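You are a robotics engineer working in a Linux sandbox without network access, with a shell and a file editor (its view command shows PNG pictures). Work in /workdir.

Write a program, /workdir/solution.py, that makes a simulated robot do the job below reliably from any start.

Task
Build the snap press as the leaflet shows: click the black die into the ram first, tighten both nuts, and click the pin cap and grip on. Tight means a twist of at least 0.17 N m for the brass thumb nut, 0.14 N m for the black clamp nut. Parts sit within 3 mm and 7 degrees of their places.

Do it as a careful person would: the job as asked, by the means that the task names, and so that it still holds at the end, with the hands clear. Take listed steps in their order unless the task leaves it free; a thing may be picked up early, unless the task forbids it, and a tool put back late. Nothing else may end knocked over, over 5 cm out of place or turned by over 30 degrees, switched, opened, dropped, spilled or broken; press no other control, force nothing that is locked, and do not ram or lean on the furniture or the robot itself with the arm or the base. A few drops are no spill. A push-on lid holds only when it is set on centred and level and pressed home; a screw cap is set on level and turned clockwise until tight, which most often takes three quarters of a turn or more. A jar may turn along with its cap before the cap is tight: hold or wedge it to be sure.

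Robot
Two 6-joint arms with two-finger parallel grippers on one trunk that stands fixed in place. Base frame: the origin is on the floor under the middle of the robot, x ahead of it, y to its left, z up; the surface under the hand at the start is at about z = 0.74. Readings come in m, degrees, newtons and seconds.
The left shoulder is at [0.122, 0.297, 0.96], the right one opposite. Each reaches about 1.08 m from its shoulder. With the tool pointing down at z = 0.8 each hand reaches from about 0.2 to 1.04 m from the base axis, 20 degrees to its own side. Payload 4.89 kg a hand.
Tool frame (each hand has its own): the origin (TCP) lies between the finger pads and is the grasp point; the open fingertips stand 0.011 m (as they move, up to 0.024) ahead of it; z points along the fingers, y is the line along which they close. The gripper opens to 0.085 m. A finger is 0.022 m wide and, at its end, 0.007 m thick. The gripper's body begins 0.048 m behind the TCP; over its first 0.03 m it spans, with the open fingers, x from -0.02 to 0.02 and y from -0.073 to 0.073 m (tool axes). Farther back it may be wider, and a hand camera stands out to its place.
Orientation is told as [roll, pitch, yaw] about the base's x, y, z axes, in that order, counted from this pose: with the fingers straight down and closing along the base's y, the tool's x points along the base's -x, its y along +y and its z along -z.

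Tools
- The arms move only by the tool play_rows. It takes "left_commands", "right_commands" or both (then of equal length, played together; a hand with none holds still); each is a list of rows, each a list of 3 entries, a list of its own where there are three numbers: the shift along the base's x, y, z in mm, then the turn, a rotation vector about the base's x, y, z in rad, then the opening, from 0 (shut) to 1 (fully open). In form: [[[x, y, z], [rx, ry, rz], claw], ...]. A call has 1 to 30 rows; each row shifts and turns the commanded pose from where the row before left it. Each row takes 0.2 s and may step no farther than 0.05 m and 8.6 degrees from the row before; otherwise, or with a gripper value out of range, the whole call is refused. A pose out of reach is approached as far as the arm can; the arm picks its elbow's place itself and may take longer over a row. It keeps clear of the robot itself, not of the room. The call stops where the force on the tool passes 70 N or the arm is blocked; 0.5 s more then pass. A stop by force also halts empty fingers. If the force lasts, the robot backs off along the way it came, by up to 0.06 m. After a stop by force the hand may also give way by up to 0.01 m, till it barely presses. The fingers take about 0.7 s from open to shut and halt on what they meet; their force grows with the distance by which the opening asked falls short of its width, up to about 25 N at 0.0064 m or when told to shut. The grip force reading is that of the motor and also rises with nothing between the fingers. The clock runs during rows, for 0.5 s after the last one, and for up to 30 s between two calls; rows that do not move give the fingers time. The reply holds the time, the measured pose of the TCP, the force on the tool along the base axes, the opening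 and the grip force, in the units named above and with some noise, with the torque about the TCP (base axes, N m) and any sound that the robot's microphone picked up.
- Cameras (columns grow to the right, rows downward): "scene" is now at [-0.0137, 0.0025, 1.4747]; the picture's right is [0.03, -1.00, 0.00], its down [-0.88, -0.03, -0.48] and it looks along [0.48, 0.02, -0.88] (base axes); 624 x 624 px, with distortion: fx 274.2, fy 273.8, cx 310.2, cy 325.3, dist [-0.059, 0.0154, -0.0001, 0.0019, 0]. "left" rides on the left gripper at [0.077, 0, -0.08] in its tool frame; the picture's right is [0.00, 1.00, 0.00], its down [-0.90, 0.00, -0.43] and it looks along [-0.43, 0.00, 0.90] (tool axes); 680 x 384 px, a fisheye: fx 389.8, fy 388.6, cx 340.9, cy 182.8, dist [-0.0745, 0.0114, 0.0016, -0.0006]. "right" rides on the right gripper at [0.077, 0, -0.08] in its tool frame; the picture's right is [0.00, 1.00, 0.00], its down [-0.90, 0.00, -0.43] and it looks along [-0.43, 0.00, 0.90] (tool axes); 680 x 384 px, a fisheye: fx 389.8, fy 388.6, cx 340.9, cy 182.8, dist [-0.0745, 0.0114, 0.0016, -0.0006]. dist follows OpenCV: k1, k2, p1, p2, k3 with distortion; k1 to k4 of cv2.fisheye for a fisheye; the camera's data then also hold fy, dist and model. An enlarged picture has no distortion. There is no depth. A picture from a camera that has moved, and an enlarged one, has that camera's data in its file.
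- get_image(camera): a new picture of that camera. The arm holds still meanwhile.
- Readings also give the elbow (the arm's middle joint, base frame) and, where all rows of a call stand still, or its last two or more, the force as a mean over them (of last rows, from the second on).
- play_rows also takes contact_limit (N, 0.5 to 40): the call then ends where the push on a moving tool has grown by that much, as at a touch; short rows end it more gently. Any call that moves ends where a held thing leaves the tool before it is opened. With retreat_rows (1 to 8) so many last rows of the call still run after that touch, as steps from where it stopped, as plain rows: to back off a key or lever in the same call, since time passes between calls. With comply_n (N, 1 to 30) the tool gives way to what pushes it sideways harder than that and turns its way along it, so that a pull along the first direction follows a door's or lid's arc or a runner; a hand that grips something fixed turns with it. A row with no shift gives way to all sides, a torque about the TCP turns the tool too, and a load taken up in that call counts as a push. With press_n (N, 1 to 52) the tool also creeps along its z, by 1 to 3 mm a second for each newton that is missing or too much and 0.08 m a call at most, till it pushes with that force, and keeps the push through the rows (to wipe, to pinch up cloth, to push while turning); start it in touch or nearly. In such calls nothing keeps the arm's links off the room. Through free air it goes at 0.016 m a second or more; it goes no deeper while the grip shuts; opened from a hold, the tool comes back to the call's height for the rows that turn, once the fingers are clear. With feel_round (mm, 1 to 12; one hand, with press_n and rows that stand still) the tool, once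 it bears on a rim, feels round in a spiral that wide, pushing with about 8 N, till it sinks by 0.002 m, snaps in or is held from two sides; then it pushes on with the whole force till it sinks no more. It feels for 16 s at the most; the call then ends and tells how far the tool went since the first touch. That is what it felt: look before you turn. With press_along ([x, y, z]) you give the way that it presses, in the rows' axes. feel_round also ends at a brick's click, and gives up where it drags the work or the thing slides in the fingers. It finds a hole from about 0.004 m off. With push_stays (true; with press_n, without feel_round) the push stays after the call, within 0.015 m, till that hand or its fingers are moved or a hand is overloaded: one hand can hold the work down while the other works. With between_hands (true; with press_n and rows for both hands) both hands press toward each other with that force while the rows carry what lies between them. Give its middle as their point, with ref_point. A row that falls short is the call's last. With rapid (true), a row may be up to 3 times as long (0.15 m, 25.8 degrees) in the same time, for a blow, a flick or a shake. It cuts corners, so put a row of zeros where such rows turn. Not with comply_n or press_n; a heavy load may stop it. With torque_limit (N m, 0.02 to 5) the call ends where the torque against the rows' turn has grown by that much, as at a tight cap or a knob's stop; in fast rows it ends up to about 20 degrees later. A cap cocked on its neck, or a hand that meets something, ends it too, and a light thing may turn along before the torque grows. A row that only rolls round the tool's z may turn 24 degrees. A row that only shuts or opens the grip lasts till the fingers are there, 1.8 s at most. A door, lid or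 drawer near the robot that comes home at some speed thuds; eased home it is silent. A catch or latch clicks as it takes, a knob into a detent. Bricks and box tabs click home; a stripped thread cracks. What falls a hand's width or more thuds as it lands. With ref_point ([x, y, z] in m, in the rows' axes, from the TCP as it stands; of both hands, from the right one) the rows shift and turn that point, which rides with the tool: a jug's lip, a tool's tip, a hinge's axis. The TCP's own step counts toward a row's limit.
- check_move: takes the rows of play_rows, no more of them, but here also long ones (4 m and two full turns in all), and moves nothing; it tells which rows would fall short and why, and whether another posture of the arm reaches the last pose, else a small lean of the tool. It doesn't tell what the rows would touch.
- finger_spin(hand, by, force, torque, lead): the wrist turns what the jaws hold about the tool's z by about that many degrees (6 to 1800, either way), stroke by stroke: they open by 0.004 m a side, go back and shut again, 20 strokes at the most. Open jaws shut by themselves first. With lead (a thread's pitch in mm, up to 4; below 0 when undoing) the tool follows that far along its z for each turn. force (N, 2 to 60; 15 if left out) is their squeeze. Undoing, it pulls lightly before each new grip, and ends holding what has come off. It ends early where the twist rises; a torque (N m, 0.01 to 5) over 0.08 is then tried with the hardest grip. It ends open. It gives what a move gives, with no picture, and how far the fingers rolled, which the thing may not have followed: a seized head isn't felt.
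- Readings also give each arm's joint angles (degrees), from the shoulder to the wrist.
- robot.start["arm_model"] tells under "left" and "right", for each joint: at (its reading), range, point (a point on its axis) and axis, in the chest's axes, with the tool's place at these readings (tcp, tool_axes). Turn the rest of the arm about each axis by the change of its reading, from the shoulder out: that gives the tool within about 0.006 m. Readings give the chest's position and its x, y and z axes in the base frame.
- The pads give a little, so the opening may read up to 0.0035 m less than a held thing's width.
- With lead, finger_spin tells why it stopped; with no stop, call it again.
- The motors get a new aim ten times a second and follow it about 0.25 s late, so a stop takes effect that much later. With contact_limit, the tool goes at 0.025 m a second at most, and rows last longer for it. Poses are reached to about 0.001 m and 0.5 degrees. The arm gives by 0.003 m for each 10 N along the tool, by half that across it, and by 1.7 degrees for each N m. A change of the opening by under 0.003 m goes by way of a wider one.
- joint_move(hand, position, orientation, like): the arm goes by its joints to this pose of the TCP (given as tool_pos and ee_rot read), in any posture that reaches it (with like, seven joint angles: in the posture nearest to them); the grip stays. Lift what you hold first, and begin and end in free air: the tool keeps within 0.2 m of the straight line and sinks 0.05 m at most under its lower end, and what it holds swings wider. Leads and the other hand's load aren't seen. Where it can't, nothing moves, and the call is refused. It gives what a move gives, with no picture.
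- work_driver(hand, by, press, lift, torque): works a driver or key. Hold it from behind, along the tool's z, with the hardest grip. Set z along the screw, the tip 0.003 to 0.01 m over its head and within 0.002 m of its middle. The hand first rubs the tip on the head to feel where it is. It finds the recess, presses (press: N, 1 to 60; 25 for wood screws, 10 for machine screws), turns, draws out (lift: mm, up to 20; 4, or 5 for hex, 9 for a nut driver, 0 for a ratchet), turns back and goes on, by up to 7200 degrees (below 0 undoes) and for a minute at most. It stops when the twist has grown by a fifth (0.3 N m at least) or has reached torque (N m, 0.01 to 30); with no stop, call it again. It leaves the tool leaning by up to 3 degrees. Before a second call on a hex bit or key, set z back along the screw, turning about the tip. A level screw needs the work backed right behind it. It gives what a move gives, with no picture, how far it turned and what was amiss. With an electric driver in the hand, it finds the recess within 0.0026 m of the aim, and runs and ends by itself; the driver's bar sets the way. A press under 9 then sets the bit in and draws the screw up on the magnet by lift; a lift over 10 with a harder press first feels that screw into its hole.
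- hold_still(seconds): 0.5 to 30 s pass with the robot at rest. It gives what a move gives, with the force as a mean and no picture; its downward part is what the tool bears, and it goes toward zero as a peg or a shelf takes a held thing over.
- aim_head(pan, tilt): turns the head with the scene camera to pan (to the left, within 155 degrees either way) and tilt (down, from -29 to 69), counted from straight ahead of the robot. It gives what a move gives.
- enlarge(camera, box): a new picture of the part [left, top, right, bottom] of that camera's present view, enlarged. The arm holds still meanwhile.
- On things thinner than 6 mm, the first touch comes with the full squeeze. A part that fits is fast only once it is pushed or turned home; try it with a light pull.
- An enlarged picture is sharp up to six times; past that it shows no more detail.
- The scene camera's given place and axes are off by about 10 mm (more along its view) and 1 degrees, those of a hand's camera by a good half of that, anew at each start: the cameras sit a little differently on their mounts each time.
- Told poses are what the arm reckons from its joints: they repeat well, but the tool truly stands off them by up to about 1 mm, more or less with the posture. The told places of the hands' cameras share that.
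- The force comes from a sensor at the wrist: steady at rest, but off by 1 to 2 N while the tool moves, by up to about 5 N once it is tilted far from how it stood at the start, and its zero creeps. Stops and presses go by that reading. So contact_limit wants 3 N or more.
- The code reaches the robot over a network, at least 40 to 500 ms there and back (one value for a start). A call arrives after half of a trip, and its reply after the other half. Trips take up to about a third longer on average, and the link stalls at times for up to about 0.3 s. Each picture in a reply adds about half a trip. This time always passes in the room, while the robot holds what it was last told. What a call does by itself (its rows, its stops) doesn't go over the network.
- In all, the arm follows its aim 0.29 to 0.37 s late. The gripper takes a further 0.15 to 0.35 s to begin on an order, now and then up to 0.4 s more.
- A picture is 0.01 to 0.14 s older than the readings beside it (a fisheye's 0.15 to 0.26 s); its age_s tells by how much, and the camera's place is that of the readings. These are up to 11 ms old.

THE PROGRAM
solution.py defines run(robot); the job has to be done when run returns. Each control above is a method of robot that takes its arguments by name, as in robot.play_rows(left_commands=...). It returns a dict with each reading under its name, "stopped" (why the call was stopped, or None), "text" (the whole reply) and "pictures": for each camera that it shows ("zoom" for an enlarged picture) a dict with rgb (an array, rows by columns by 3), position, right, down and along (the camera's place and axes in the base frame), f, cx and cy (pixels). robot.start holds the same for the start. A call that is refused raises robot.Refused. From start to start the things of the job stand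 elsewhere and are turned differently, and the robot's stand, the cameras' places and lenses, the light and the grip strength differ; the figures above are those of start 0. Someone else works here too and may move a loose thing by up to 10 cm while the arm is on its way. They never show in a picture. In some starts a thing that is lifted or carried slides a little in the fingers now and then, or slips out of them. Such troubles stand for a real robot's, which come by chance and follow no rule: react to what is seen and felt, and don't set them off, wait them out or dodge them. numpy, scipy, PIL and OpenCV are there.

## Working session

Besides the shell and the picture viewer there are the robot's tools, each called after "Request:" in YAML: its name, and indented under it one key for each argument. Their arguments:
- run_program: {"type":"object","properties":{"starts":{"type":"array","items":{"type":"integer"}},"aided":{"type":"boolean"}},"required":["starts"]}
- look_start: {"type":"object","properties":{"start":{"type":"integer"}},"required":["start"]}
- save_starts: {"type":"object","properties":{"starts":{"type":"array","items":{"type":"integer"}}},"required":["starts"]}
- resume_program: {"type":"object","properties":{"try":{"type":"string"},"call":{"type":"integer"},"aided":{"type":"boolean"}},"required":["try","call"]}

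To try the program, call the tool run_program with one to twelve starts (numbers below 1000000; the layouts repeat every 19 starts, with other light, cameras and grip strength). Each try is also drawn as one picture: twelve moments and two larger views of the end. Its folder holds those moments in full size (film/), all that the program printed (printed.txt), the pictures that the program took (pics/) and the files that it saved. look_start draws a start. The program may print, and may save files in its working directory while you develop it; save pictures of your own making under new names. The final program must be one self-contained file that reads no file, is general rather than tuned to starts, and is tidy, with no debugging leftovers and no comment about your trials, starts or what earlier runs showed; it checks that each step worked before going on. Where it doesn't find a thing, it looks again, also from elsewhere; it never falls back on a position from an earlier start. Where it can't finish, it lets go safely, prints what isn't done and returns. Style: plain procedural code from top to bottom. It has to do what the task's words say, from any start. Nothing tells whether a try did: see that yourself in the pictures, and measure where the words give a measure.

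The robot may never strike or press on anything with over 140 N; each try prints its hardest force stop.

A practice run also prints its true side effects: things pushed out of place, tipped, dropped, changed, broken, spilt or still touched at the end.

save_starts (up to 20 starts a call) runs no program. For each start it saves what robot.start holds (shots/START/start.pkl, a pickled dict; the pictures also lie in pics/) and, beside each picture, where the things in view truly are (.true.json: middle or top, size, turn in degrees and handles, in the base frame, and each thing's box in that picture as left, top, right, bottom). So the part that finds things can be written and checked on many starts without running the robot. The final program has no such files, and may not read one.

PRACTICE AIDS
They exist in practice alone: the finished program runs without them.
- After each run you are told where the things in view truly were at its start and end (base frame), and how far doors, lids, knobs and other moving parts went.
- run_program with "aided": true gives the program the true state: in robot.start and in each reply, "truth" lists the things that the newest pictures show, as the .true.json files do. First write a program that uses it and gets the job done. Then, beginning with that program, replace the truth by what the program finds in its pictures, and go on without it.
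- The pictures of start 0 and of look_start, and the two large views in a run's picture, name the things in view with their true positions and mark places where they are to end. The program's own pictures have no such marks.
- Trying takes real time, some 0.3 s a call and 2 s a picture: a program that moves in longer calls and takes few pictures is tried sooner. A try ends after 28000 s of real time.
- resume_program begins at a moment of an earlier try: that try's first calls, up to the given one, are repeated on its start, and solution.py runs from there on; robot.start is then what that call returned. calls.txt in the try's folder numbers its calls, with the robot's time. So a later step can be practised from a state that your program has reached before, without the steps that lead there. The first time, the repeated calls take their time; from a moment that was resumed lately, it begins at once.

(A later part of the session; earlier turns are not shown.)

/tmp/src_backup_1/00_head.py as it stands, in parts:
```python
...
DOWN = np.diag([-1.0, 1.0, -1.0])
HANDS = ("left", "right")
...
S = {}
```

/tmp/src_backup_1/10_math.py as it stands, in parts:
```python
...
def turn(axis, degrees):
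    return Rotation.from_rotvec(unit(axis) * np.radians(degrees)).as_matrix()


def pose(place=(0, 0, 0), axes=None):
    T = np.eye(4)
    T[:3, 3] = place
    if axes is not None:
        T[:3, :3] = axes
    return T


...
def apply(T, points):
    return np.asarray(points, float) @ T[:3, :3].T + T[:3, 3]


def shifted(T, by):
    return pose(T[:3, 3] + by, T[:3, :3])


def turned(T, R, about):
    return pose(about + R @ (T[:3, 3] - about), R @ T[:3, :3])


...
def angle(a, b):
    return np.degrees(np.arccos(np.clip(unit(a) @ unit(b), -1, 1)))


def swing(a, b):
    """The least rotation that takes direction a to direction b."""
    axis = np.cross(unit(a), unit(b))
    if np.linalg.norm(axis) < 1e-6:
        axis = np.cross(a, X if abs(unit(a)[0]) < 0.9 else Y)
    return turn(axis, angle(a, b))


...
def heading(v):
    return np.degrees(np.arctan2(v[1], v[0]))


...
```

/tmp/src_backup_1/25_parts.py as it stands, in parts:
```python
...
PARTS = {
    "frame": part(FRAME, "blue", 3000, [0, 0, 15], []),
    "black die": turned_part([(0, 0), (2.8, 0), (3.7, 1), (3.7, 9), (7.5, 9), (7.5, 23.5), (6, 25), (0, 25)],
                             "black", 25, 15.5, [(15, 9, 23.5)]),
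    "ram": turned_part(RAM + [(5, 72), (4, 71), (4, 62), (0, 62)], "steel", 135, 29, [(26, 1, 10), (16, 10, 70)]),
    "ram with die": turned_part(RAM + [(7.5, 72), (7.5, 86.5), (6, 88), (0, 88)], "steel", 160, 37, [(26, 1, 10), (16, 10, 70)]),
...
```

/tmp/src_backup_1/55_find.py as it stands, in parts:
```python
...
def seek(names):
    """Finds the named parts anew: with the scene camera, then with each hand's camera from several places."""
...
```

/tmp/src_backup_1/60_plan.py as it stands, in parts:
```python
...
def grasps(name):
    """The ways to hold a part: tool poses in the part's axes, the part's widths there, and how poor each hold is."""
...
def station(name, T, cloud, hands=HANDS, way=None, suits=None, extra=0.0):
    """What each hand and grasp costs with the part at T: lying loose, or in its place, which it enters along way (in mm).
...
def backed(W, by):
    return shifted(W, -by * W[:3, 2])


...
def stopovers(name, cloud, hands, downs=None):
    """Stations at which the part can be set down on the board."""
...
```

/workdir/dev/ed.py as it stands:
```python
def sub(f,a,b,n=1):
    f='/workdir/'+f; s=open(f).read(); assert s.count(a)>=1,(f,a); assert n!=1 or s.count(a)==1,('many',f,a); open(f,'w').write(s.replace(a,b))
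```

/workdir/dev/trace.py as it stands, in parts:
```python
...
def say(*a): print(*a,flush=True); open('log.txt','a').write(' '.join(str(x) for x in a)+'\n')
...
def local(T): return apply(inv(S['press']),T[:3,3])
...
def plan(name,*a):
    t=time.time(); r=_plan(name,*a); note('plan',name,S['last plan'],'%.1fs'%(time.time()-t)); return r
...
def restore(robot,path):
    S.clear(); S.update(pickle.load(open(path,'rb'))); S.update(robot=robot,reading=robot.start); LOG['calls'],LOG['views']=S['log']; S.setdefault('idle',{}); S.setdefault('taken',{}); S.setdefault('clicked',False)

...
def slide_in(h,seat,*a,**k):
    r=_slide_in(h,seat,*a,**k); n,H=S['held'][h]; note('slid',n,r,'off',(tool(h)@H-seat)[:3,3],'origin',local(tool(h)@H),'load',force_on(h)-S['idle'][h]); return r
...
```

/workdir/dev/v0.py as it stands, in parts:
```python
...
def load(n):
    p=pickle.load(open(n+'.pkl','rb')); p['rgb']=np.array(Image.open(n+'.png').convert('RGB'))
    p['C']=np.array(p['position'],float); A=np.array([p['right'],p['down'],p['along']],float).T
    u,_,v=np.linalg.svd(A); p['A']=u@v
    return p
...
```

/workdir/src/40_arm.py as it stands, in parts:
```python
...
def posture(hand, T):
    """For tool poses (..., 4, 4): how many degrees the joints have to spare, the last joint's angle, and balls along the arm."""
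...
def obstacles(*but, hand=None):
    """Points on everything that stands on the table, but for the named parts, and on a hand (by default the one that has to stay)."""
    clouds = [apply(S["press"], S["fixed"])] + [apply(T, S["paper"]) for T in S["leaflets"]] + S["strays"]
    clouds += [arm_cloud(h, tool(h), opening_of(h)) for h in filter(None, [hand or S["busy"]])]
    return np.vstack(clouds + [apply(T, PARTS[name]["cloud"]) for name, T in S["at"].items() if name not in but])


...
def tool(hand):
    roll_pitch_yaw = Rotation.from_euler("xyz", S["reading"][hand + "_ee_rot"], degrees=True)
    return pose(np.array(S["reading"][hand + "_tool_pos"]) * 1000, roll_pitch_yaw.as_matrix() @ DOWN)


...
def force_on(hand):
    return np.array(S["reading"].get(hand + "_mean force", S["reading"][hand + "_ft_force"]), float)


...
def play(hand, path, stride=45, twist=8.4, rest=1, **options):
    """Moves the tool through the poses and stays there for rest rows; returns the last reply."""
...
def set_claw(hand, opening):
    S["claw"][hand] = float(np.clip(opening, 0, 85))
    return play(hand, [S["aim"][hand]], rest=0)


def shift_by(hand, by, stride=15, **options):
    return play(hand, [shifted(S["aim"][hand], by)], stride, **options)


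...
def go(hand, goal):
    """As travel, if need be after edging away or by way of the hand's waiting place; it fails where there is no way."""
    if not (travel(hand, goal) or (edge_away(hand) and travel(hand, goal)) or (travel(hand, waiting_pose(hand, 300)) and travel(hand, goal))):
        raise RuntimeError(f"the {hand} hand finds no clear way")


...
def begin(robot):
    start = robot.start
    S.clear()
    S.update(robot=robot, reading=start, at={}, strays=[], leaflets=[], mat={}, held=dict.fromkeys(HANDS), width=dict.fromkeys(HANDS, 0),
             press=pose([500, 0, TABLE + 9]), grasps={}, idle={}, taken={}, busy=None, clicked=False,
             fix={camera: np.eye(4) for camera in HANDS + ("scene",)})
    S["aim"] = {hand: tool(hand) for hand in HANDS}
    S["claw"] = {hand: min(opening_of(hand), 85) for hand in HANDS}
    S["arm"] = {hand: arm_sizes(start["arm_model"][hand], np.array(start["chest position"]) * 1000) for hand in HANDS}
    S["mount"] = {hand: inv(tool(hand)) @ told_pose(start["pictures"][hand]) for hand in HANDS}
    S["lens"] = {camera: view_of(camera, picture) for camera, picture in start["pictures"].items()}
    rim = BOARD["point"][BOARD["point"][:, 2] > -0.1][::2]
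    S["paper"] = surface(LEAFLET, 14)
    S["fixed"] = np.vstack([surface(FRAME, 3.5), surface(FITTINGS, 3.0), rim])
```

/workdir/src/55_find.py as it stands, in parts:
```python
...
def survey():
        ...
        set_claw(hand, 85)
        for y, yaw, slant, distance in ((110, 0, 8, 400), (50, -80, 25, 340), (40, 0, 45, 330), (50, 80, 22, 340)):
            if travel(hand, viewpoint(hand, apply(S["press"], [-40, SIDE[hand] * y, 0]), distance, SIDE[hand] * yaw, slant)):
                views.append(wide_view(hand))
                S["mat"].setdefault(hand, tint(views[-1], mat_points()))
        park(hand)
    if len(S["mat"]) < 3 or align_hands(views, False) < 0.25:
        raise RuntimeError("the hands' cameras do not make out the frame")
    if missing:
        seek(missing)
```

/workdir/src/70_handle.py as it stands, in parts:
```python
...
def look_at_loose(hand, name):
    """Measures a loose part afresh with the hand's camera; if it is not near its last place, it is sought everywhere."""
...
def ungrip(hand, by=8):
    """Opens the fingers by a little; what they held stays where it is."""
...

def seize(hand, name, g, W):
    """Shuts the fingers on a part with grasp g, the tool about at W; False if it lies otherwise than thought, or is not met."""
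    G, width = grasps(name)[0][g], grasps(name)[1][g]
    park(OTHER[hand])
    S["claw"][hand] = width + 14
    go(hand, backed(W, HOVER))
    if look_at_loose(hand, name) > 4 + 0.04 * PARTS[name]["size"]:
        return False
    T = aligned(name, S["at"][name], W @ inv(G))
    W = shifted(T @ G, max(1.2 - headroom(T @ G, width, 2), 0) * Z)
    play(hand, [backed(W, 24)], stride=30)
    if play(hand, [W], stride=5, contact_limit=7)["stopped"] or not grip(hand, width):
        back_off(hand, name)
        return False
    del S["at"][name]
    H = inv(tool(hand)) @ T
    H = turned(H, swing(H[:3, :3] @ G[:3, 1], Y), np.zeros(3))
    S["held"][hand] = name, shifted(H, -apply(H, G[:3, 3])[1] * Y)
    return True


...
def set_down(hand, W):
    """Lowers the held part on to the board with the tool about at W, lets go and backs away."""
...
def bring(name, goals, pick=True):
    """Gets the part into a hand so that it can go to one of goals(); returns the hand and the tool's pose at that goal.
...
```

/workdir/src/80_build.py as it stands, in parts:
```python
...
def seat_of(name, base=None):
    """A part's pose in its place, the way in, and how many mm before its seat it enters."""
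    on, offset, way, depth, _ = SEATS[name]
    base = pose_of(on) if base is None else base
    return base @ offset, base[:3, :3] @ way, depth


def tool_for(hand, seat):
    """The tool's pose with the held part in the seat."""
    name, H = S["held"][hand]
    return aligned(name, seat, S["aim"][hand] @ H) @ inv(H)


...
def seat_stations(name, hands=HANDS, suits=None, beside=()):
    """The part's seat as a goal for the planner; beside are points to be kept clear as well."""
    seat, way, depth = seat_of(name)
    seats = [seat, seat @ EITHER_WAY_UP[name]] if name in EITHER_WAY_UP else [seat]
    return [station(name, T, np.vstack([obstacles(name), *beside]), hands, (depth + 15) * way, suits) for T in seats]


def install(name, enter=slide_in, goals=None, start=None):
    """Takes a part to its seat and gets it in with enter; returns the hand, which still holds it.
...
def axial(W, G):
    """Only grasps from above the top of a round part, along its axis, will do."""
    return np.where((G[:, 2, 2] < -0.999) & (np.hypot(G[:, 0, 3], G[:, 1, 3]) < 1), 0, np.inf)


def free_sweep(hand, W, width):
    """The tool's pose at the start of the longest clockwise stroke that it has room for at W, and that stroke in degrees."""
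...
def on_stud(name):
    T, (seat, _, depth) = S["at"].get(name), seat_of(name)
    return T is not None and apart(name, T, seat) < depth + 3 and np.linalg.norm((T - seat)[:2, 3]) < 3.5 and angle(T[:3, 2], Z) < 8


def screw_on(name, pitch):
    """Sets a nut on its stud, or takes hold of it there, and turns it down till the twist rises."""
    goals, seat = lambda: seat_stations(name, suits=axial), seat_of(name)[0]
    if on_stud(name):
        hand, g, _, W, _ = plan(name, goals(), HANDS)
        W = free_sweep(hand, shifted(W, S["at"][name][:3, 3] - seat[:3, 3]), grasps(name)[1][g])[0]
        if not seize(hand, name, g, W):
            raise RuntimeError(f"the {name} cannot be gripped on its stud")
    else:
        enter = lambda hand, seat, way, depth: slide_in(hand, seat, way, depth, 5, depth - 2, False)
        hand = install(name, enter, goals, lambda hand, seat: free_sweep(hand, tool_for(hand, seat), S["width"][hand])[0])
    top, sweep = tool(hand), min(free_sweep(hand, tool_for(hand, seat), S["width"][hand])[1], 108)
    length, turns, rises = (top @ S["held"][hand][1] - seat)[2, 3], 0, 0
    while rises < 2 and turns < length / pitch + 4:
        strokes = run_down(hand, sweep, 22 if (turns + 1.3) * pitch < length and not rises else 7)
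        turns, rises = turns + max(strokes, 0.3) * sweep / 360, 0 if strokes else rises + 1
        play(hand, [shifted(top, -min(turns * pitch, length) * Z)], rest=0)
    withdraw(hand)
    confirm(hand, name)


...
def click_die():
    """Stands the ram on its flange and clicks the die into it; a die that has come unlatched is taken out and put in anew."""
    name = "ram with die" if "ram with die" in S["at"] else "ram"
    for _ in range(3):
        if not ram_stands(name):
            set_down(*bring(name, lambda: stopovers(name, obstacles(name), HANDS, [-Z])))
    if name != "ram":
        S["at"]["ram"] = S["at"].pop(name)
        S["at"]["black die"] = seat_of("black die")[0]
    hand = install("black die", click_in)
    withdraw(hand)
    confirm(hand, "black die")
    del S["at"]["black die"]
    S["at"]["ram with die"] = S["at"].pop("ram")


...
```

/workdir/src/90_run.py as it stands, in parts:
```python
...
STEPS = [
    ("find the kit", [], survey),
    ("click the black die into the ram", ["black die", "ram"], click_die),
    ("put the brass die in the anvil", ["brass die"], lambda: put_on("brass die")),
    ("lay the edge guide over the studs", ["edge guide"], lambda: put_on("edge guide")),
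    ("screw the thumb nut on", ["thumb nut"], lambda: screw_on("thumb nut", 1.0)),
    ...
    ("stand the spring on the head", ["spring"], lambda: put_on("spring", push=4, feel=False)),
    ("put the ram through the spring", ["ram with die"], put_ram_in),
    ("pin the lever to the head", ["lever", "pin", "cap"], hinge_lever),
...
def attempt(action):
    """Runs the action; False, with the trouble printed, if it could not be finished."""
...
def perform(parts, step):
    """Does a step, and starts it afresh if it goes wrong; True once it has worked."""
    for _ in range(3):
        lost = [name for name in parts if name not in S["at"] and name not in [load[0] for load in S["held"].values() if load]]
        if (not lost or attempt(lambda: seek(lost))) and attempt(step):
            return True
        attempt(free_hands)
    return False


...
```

```bash
cd /workdir && python3 - <<'E'
exec(open('dev/ed.py').read())
sub('src/80_build.py','''    goals, seat = lambda: seat_stations(name, suits=axial), seat_of(name)[0]
    if on_stud(name):
        hand, g, _, W, _ = plan(name, goals(), HANDS)
        W = free_sweep(hand, shifted(W, S["at"][name][:3, 3] - seat[:3, 3]), grasps(name)[1][g])[0]
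        if not seize(hand, name, g, W):
            raise RuntimeError(f"the {name} cannot be gripped on its stud")
    else:
        enter = lambda hand, seat, way, depth: slide_in(hand, seat, way, depth, 5, depth - 2, False)
        hand = install(name, enter, goals, lambda hand, seat: free_sweep(hand, tool_for(hand, seat), S["width"][hand])[0])
''','''    seat, (G, widths, poor) = seat_of(name)[0], grasps(name)
    if on_stud(name):
        hand, g = "right", np.argmin(poor + axial(None, G))
        if not seize(hand, name, g, free_sweep(hand, pose(S["at"][name][:3, 3]) @ G[g], widths[g])[0], 6):
            raise RuntimeError(f"the {name} cannot be gripped on its stud")
    else:
        hand = install(name, lambda *place: slide_in(*place, 5, place[3] - 2, False), lambda: seat_stations(name, suits=axial),
                       lambda hand, seat: free_sweep(hand, tool_for(hand, seat), S["width"][hand])[0])
''')
sub('src/70_handle.py','def seize(hand, name, g, W):','def seize(hand, name, g, W, spare=14):')
sub('src/70_handle.py','S["claw"][hand] = width + 14\n    go(','S["claw"][hand] = width + spare\n    go(')
sub('src/80_build.py','''        S["at"]["ram"] = S["at"].pop(name)
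''','''        S["at"]["ram"], S["gone"] = S["at"].pop(name), [name]
''')
sub('src/80_build.py','''    del S["at"]["black die"]
    S["at"]["ram with die"] = S["at"].pop("ram")
''','''    del S["at"]["black die"]
    S["at"]["ram with die"], S["gone"] = S["at"].pop("ram"), ["ram", "black die"]
''')
sub('src/40_arm.py','busy=None, clicked=False,','busy=None, clicked=False, gone=["ram with die"],')
sub('src/90_run.py','''["black die", "ram"], click_die''','''["black die", "ram", "ram with die"], click_die''')
sub('src/90_run.py','''["ram with die"], put_ram_in''','''["black die", "ram", "ram with die"], put_ram_in''')
sub('src/90_run.py','''        lost = [name for name in parts if name not in S["at"] and name not in [load[0] for load in S["held"].values() if load]]
''','''        lost = [name for name in parts if name not in (*S["at"], *S["gone"], *[load[0] for load in S["held"].values() if load])]
''')
sub('src/55_find.py','''    if missing:
        seek(missing)
''','''    if missing:
        attempt(lambda: seek(missing))
''')
sub('dev/trace.py',"S.setdefault('clicked',False)","S.setdefault('clicked',False); S.setdefault('gone',['ram','black die'] if 'ram with die' in S['at'] else ['ram with die'])")
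E
cat > dev/e1.py <<'E'
def run(robot):
    restore(robot,'/workdir/runs/027_start12/step1.state'); n='ram with die'
    lying=[d for d in PARTS[n]['rests'] if abs(d[2])<0.5]
    hand,W=bring(n,lambda:stopovers(n,obstacles(n),HANDS,lying))
    set_down(hand,W); say('plain',S['clicked'],local(S['at'][n]),angle(S['at'][n][:3,2],Z))
    T0=S['at'][n]
    def regrip():
        h,g,W,_,_=plan(n,[station(n,S['at'][n],obstacles(n),[hand])],[hand]); assert seize(h,n,g,W); return S['aim'][h]
    for drop in (2,4,7):
        W=regrip(); T=tool(hand)@S['held'][hand][1]
        R=swing(T[:3,2],T[:3,2]+drop/85*Z); play(hand,[shifted(turned(W,R,T[:3,3]),0.7*Z)],stride=1,twist=1,rest=2); ungrip(hand,12); say('drop',drop,S['clicked'])
        play(hand,[backed(S['aim'][hand],50)],stride=15); look_at_loose(hand,n)
        if not S['clicked']: break
    if S['clicked']:
        T=S['at'][n]; at=apply(T,[0,0,82]); R=turn(Z,heading(T[:3,2])+90)@DOWN
        R=max((R,turn(Z,180)@R),key=lambda R:posture(hand,pose(at+40*Z,R))[0]); W=pose(at+(7.5+24.3+3)*Z,R)
        set_claw(hand,0); go(hand,shifted(W,30*Z)); play(hand,[W],stride=6,rest=3); f0=force_on(hand); out=[]
        for i in range(22):
            shift_by(hand,-0.5*Z,rest=2); out.append('%.1f'%(force_on(hand)-f0)[2])
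            if not S['clicked']: break
        say('push',S['clicked'],*out); shift_by(hand,50*Z); look_at_loose(hand,n)
    S['clicked']=False
    say(perform(["black die", "ram", "ram with die"],STEPS[1][2]),S['clicked'])
E
./build.sh dev/trace.py dev/full.py dev/e1.py
```

```text
2156 solution.py
```

Request:
resume_program:
  try: "027_start12"
  call: 65

```text
start 12: the program ran to its end; ended at 492 s after 234 calls; force stops 1, the hardest at 78 N; side effects: none; picture: runs/042_start12/film.png
truly, at the start (base frame, m): brass die middle [0.528, 0.069, 0.761], turned -43.0 degrees; edge guide middle [0.336, -0.008, 0.76], turned 119.0 degrees; press head middle [0.555, 0.212, 0.796], turned 124.0 degrees; return spring middle [0.509, 0.376, 0.763], turned 155.0 degrees; ram middle [0.616, 0.373, 0.785], turned 135.0 degrees; press lever middle [0.607, -0.232, 0.771], turned 0.0 degrees; pivot pin middle [0.507, -0.253, 0.767], turned -103.0 degrees; brass thumb nut middle [0.634, -0.359, 0.757], turned -168.0 degrees; black clamp nut middle [0.45, -0.289, 0.757], turned -152.0 degrees; black die middle [0.587, 0.309, 0.761], turned 136.0 degrees; lever grip middle [0.488, -0.414, 0.779], turned 157.0 degrees; pin cap middle [0.429, -0.428, 0.757], turned -21.0 degrees; press frame middle [0.537, -0.05, 0.809], turned -90.0 degrees; snap press leaflet middle [0.782, -0.08, 0.873], turned -91.0 degrees; snap press kit board middle [0.507, -0.05, 0.755], turned -90.0 degrees
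truly, at the end (base frame, m): brass die middle [0.528, 0.069, 0.761], turned -43.0 degrees; edge guide middle [0.336, -0.008, 0.76], turned 119.0 degrees; press head middle [0.555, 0.212, 0.796], turned 124.0 degrees; return spring middle [0.509, 0.376, 0.763], turned 155.0 degrees; ram middle [0.435, 0.287, 0.785], turned 35.0 degrees; press lever middle [0.607, -0.232, 0.771], turned 0.0 degrees; black die middle [0.435, 0.287, 0.825], turned 146.0 degrees; snap press kit board middle [0.507, -0.05, 0.755], turned -90.0 degrees; press frame middle [0.537, -0.05, 0.809], turned -90.0 degrees
plain True [-147.46 -140.41   13.23] 94.06833557398431
drop 2 True
drop 4 True
drop 7 True
push False -0.1 0.5 0.7 0.7 0.8 0.5 0.1 0.7 0.7 2.2 2.8 3.5 5.9 6.0 8.6 8.5 10.8
TROUBLE 199 the black die does not go into its place
TROUBLE 210 the right hand stopped on its way: None
TROUBLE 235 the right hand finds no clear way
True True
```

```bash
cd /workdir && cut -c1-260 runs/042_start12/log.txt | sed -n '12,120p'
```

```text
  [105 176s] loose ram with die v28 l 1.14 moved 0.5 [0.35 0.15 0.22] at [-147.56 -136.37   13.77] tilt 94.1
drop 4 True
  [112 186s] loose ram with die v29 l 1.10 moved 4.4 [ 0.23 -1.17 -1.52] at [-146.7  -136.5    13.69] tilt 94.1
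  [112 186s] plan ram with die (0.2, [('right', 4), ('right', 4)]) 0.0s
  [115 188s] loose ram with die v30 l 1.12 moved 0.2 [ 0.09 -0.13  0.11] at [-146.61 -136.64   13.78] tilt 94.1
drop 7 True
  [122 198s] loose ram with die v31 l 1.09 moved 7.3 [ 0.74  0.47 -3.27] at [-145.49 -135.59   13.63] tilt 94.2
  [143 229s] play_rows right {} at [ -64.14 -137.4    37.58] F [-2.38 -1.77  9.95] M [0.14 0.19 0.03] op 0.0 {'heard': 'pop'}
push False -0.1 0.5 0.7 0.7 0.8 0.5 0.1 0.7 0.7 2.2 2.8 3.5 5.9 6.0 8.6 8.5 10.8
  [144 231s] play_rows right {} at [ -63.54 -137.49   84.48] F [ 0.2 -1.  -1. ] M [ 0.16  0.04 -0.02] op 0.0 {'heard': 'snap'}
  [145 231s] loose ram with die v32 l 1.15 moved 0.6 [0.23 0.43 0.02] at [-145.27 -135.08   13.62] tilt 94.1
  [145 231s] plan ram with die (3.7, [('right', 49), ('right', 45)]) 0.0s
  [148 236s] loose ram with die v33 l 1.11 moved 0.9 [ 0.82 -0.09 -0.14] at [-144.45 -135.17   13.45] tilt 94.1
  [153 244s] in hand ram with die v34 l 1.12 mid [-6.73  0.31 15.45] d [0.02 0.31 0.12] [-0.09  0.06  0.08] op 16.1 Fz -4.1 tool [ 0.15  0.27 -0.07]
  [156 249s] in hand ram with die v35 l 1.08 mid [-6.78  0.34 15.5 ] d [-0.05  0.03  0.05] [-0.02 -0.16  0.02] op 16.1 Fz -1.6 tool [-0.15  0.12  0.31]
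  [167 264s] loose ram with die v36 l 1.01 moved 1.2 [ 0.88  0.14 -0.1 ] at [ 48.95 179.46  -0.15] tilt 0.0
  [167 264s] plan black die (0.8, [('right', 0), ('right', 0)]) 30.2s
  [170 297s] loose black die v37 l 1.26 moved 0.9 [0.61 0.56 0.2 ] at [ 49.58 179.97  63.05] tilt 0.0
  [175 304s] in hand black die v38 l 1.09 mid [ 0.51  0.3  19.4 ] d [ 0.29  0.3  -0.13] [ 0.04 -0.01  0.  ] op 14.9 Fz -2.5 tool [-0.1  -0.23  0.15]
  [175 304s] vantage black die [0. 0. 0.] tool z [-0.  0. -1.] x [-0.86 -0.51  0.  ]
  [178 307s] in hand black die v39 l 1.13 mid [ 0.61  0.29 19.27] d [ 0.1  -0.01 -0.13] [ 0.03 -0.01  0.  ] op 14.9 Fz -2.1 tool [-0.13 -0.12  0.03]
  [179 307s] loose ram v40 l 0.65 moved 9.2 [7.73 4.93 0.15] at [ 56.68 184.39   0.01] tilt 0.0
  [179 307s] vantage black die [0. 0. 0.] tool z [-0. -0. -1.] x [-0.86 -0.51  0.  ]
  [182 310s] in hand black die v41 l 1.11 mid [ 0.65  0.27 19.18] d [ 0.04 -0.03 -0.09] [ 0.01 -0.01  0.  ] op 14.9 Fz -1.9 tool [ 0.06 -0.03 -0.14]
  [183 310s] loose ram v42 l 0.65 moved 10.8 [8.96 5.93 0.01] at [ 65.6  190.38   0.02] tilt 0.0
  [183 310s] vantage black die [0. 0. 0.] tool z [-0.  0. -1.] x [-0.86 -0.51  0.  ]
  [186 313s] in hand black die v43 l 1.11 mid [ 0.71  0.26 19.14] d [ 0.06 -0.   -0.04] [0.02 0.01 0.  ] op 14.9 Fz -2.1 tool [0.05 0.09 0.13]
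  [187 313s] loose ram v44 l 0.68 moved 9.2 [ 7.57  5.3  -0.  ] at [ 73.18 195.68   0.02] tilt 0.1
  [187 313s] vantage black die [0. 0. 0.] tool z [-0. -0. -1.] x [-0.86 -0.51  0.  ]
  [190 316s] in hand black die v45 l 1.12 mid [ 0.72  0.27 19.12] d [ 0.01  0.   -0.02] [ 0.02 -0.01  0.  ] op 14.9 Fz -2.0 tool [-0.15 -0.05 -0.08]
  [191 316s] loose ram v46 l 0.68 moved 8.3 [ 7.05  4.43 -0.02] at [ 80.22 200.14  -0.01] tilt 0.1
  [191 316s] vantage black die [0. 0. 0.] tool z [-0.  0. -1.] x [-0.86 -0.51  0.  ]
  [194 319s] in hand black die v47 l 1.11 mid [ 0.72  0.29 19.11] d [-0.    0.02 -0.01] [0.01 0.01 0.  ] op 14.9 Fz -1.9 tool [-0.03  0.11  0.13]
  [195 319s] loose ram v48 l 0.70 moved 9.8 [7.75 6.05 0.  ] at [ 87.92 206.24  -0.01] tilt 0.0
  [195 319s] vantage black die [0. 0. 0.] tool z [-0.  0. -1.] x [-0.86 -0.51  0.  ]
  [198 322s] in hand black die v49 l 1.12 mid [ 0.75  0.31 19.09] d [ 0.03  0.02 -0.02] [ 0.02 -0.02 -0.  ] op 14.9 Fz -2.4 tool [ 0.03  0.12 -0.11]
  [199 322s] loose ram v50 l 0.70 moved 9.4 [7.74 5.41 0.01] at [ 95.65 211.65   0.01] tilt 0.0
TROUBLE 199 the black die does not go into its place
Traceback (most recent call last):
  File "solution.py", line 2119, in attempt
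    try: action(); return True
         ~~~~~~^^
  File "solution.py", line 1857, in click_die
    hand = install("black die", click_in)
  File "solution.py", line 1717, in install
    raise RuntimeError(f"the {name} does not go into its place")
RuntimeError: the black die does not go into its place
  [203 331s] in hand black die v51 l 1.09 mid [ 0.7   0.28 19.08] d [-0.05 -0.03 -0.02] [ 0.01  0.03 -0.  ] op 14.9 Fz -2.5 tool [-0.18 -0.18 -0.11]
  [204 333s] play_rows right {} at [  52.52 -400.87   75.58] F [-1.9  1.5 -6. ] M [-0.16 -0.08 -0.02] op 16.1 {'stopped': 'stopped in row 8 (right hand): the force on the to', 'heard': 'pop', 'stops so far': '1, the hardest at 78 N'}
  [208 338s] loose black die v52 l 0.87 moved 3.0 [1.94 2.23 0.14] at [  56.48 -399.65   55.74] tilt 0.4
TROUBLE 210 the right hand stopped on its way: None
Traceback (most recent call last):
  File "solution.py", line 2119, in attempt
    try: action(); return True
         ~~~~~~^^
  File "solution.py", line 1946, in free_hands
    park(hand)
    ~~~~^^^^^^
  File "solution.py", line 814, in park
    go(hand, goal)
    ~~^^^^^^^^^^^^
  File "solution.py", line 806, in go
    if not (travel(hand, goal) or (edge_away(hand) and travel(hand, goal)) or (travel(hand, waiting_pose(hand, 300)) and travel(hand, goal))):
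            ~~~~~~^^^^^^^^^^^^
  File "solution.py", line 783, in travel
    raise RuntimeError(f"the {hand} hand stopped on its way: {reply['stopped']}")
RuntimeError: the right hand stopped on its way: None
  [210 342s] plan black die (0.7, [('right', 0), ('right', 0)]) 8.0s
  [213 354s] loose black die v53 l 0.96 moved 4.1 [ 1.23 -3.86  0.11] at [  57.71 -403.49   55.85] tilt 0.4
  [218 361s] in hand black die v54 l 1.09 mid [ 3.44  0.3  10.69] d [ 3.79  0.3  -8.84] [ 0.13  0.51 -0.02] op 16.1 Fz -2.8 tool [ 0.29  0.02 -0.14]
  [218 361s] vantage black die [0. 0. 0.] tool z [ 0.01  0.01 -1.  ] x [-0.86 -0.51 -0.01]
  [222 370s] in hand black die v55 l 1.13 mid [ 4.33  0.31 11.59] d [0.89 0.01 0.9 ] [-0.07 -0.18  0.  ] op 14.9 Fz -0.8 tool [-0.09  0.16  0.01]
  [224 370s] SEEK ['ram']
  [232 370s] sought {'ram': ([124.0, 92.0, 34.0], 112, 0.71)}
  [232 370s] loose ram v65 l 0.00 moved 140.1 [ 11.99 -98.13  -6.18] at [124.1   91.99  33.56] tilt 111.7
  [232 370s] vantage black die [0. 0. 0.] tool z [ 0.56 -0.74  0.37] x [-0.77 -0.63 -0.1 ]
TROUBLE 235 the right hand finds no clear way
Traceback (most recent call last):
  File "solution.py", line 2119, in attempt
    try: action(); return True
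         ~~~~~~^^
  File "solution.py", line 1857, in click_die
    hand = install("black die", click_in)
  File "solution.py", line 1705, in install
    if not carry(hand, look) or (on == "ram" and look_at_loose(hand, on) > 5):
           ~~~~~^^^^^^^^^^^^
  File "solution.py", line 1518, in carry
    go(hand, W)
    ~~^^^^^^^^^
  File "solution.py", line 807, in go
    raise RuntimeError(f"the {hand} hand finds no clear way")
RuntimeError: the right hand finds no clear way
  [238 389s] in hand black die v66 l 1.15 mid [ 4.14  0.38 11.93] d [-0.19  0.07  0.34] [-0.03  0.16  0.  ] op 14.9 Fz -0.9 tool [0.3  0.12 0.  ]
  [247 403s] loose black die v67 l 1.21 moved 0.6 [ 0.51 -0.14 -0.14] at [  50.64 -400.04    0.07] tilt 0.0
  [249 408s] plan ram (7.2, [('left', 7), ('left', 10), ('right', 50), ('right', 45)]) 1.4s
  [252 416s] loose ram v68 l 0.95 moved 38.3 [ 12.42   3.58 -16.01] at [144.18 100.87   3.91] tilt 84.2
  [252 416s] plan ram (4.4, [('left', 24), ('left', 60)]) 0.1s
  [255 420s] loose ram v69 l 0.96 moved 0.9 [-0.69  0.61  0.14] at [143.5  101.49   4.02] tilt 84.2
  [260 428s] in hand ram v70 l 0.77 mid [-26.42  -0.12  36.87] d [ 0.6  -0.12  0.9 ] [0.32 1.43 0.53] op 16.1 Fz -2.1 tool [-0.07  0.37 -0.03]
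  [263 434s] in hand ram v71 l 1.22 mid [-27.09  -0.4   36.39] d [-0.67 -0.28 -0.48] [ 0.23 -1.45  0.39] op 16.1 Fz -4.0 tool [ 0.86 -0.03  0.07]
  [276 451s] loose ram v72 l 1.15 moved 1.1 [ 0.3  -0.06  0.97] at [-103.12  336.62   -0.05] tilt 0.1
  [276 451s] plan black die (0.7, [('right', 0), ('right', 0)]) 3.2s
  [281 464s] loose black die v73 l 1.20 moved 0.1 [ 0.07  0.   -0.02] at [  50.71 -400.04    0.05] tilt 0.0
  [286 471s] in hand black die v74 l 1.17 mid [ 0.59  0.42 19.75] d [-0.24  0.42 -0.17] [0.14 0.2  0.  ] op 14.9 Fz -1.4 tool [-0.04  0.09  0.13]
  [286 471s] vantage black die [0. 0. 0.] tool z [-0.  0. -1.] x [-0.5  -0.87 -0.  ]
  [290 480s] in hand black die v75 l 1.11 mid [ 0.6   0.41 19.75] d [ 0.01 -0.01 -0.01] [ 0.05 -0.13  0.  ] op 14.9 Fz -0.7 tool [-0.23 -0.48  0.16]
  [291 480s] loose ram v76 l 1.12 moved 1.1 [-1.05  0.15  0.12] at [-104.15  336.81    0.07] tilt 0.0
  [293 485s] play_rows right {'contact_limit': 10} at [-103.18  337.46   98.48] F [ 0.3 -1.8  8.2] M [0.03 0.17 0.03] op 14.9 {'heard': 'snap', 'stops so far': '1, the hardest at 78 N'}
  [295 488s] slid black die True off [-0.05 -0.25  0.26] origin [-104.2   336.58   63.33] load [0.51 0.52 0.97]
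```

```bash
cd /workdir; ls; ls src dev; wc -l src/*; cat build.sh
```

```text
D
G
__pycache__
build.sh
dev
mont.py
pics
runs
shots
solution.py
src
start0
tab.py
dev:
all.py
devkit.py
dims.py
e1.py
ed.py
full.py
gather.py
last.sh
lib0.py
m1.py
m2.py
m3.py
m4.py
meas.py
show.py
t1.py
t10.py
t11.py
t2.py
t3.py
t4.py
t5.py
t6.py
t7.py
t8.py
t9.py
trace.py
u1.py
u10.py
u11.py
u12.py
u2.py
u3.py
u4.py
u5.py
u6.py
u7.py
u8.py
u9.py
v0.py
w1.py
w2.py
w3.py
w4.py

src:
00_head.py
10_math.py
20_mesh.py
25_parts.py
30_vision.py
40_arm.py
50_survey.py
55_find.py
60_plan.py
70_handle.py
80_build.py
90_run.py
    25 src/00_head.py
    68 src/10_math.py
    74 src/20_mesh.py
   132 src/25_parts.py
   234 src/30_vision.py
   347 src/40_arm.py
   100 src/50_survey.py
   225 src/55_find.py
   164 src/60_plan.py
   207 src/70_handle.py
   352 src/80_build.py
    66 src/90_run.py
  1994 total
#!/bin/bash
# build.sh [dev file]: with a dev file, adds the helpers and that file; without, builds the final program
cd /workdir
if [ -n "$1" ]; then cat src/*.py dev/devkit.py "$@" > solution.py; else cat src/*.py > solution.py; fi
python3 -m py_compile solution.py && wc -l solution.py
```

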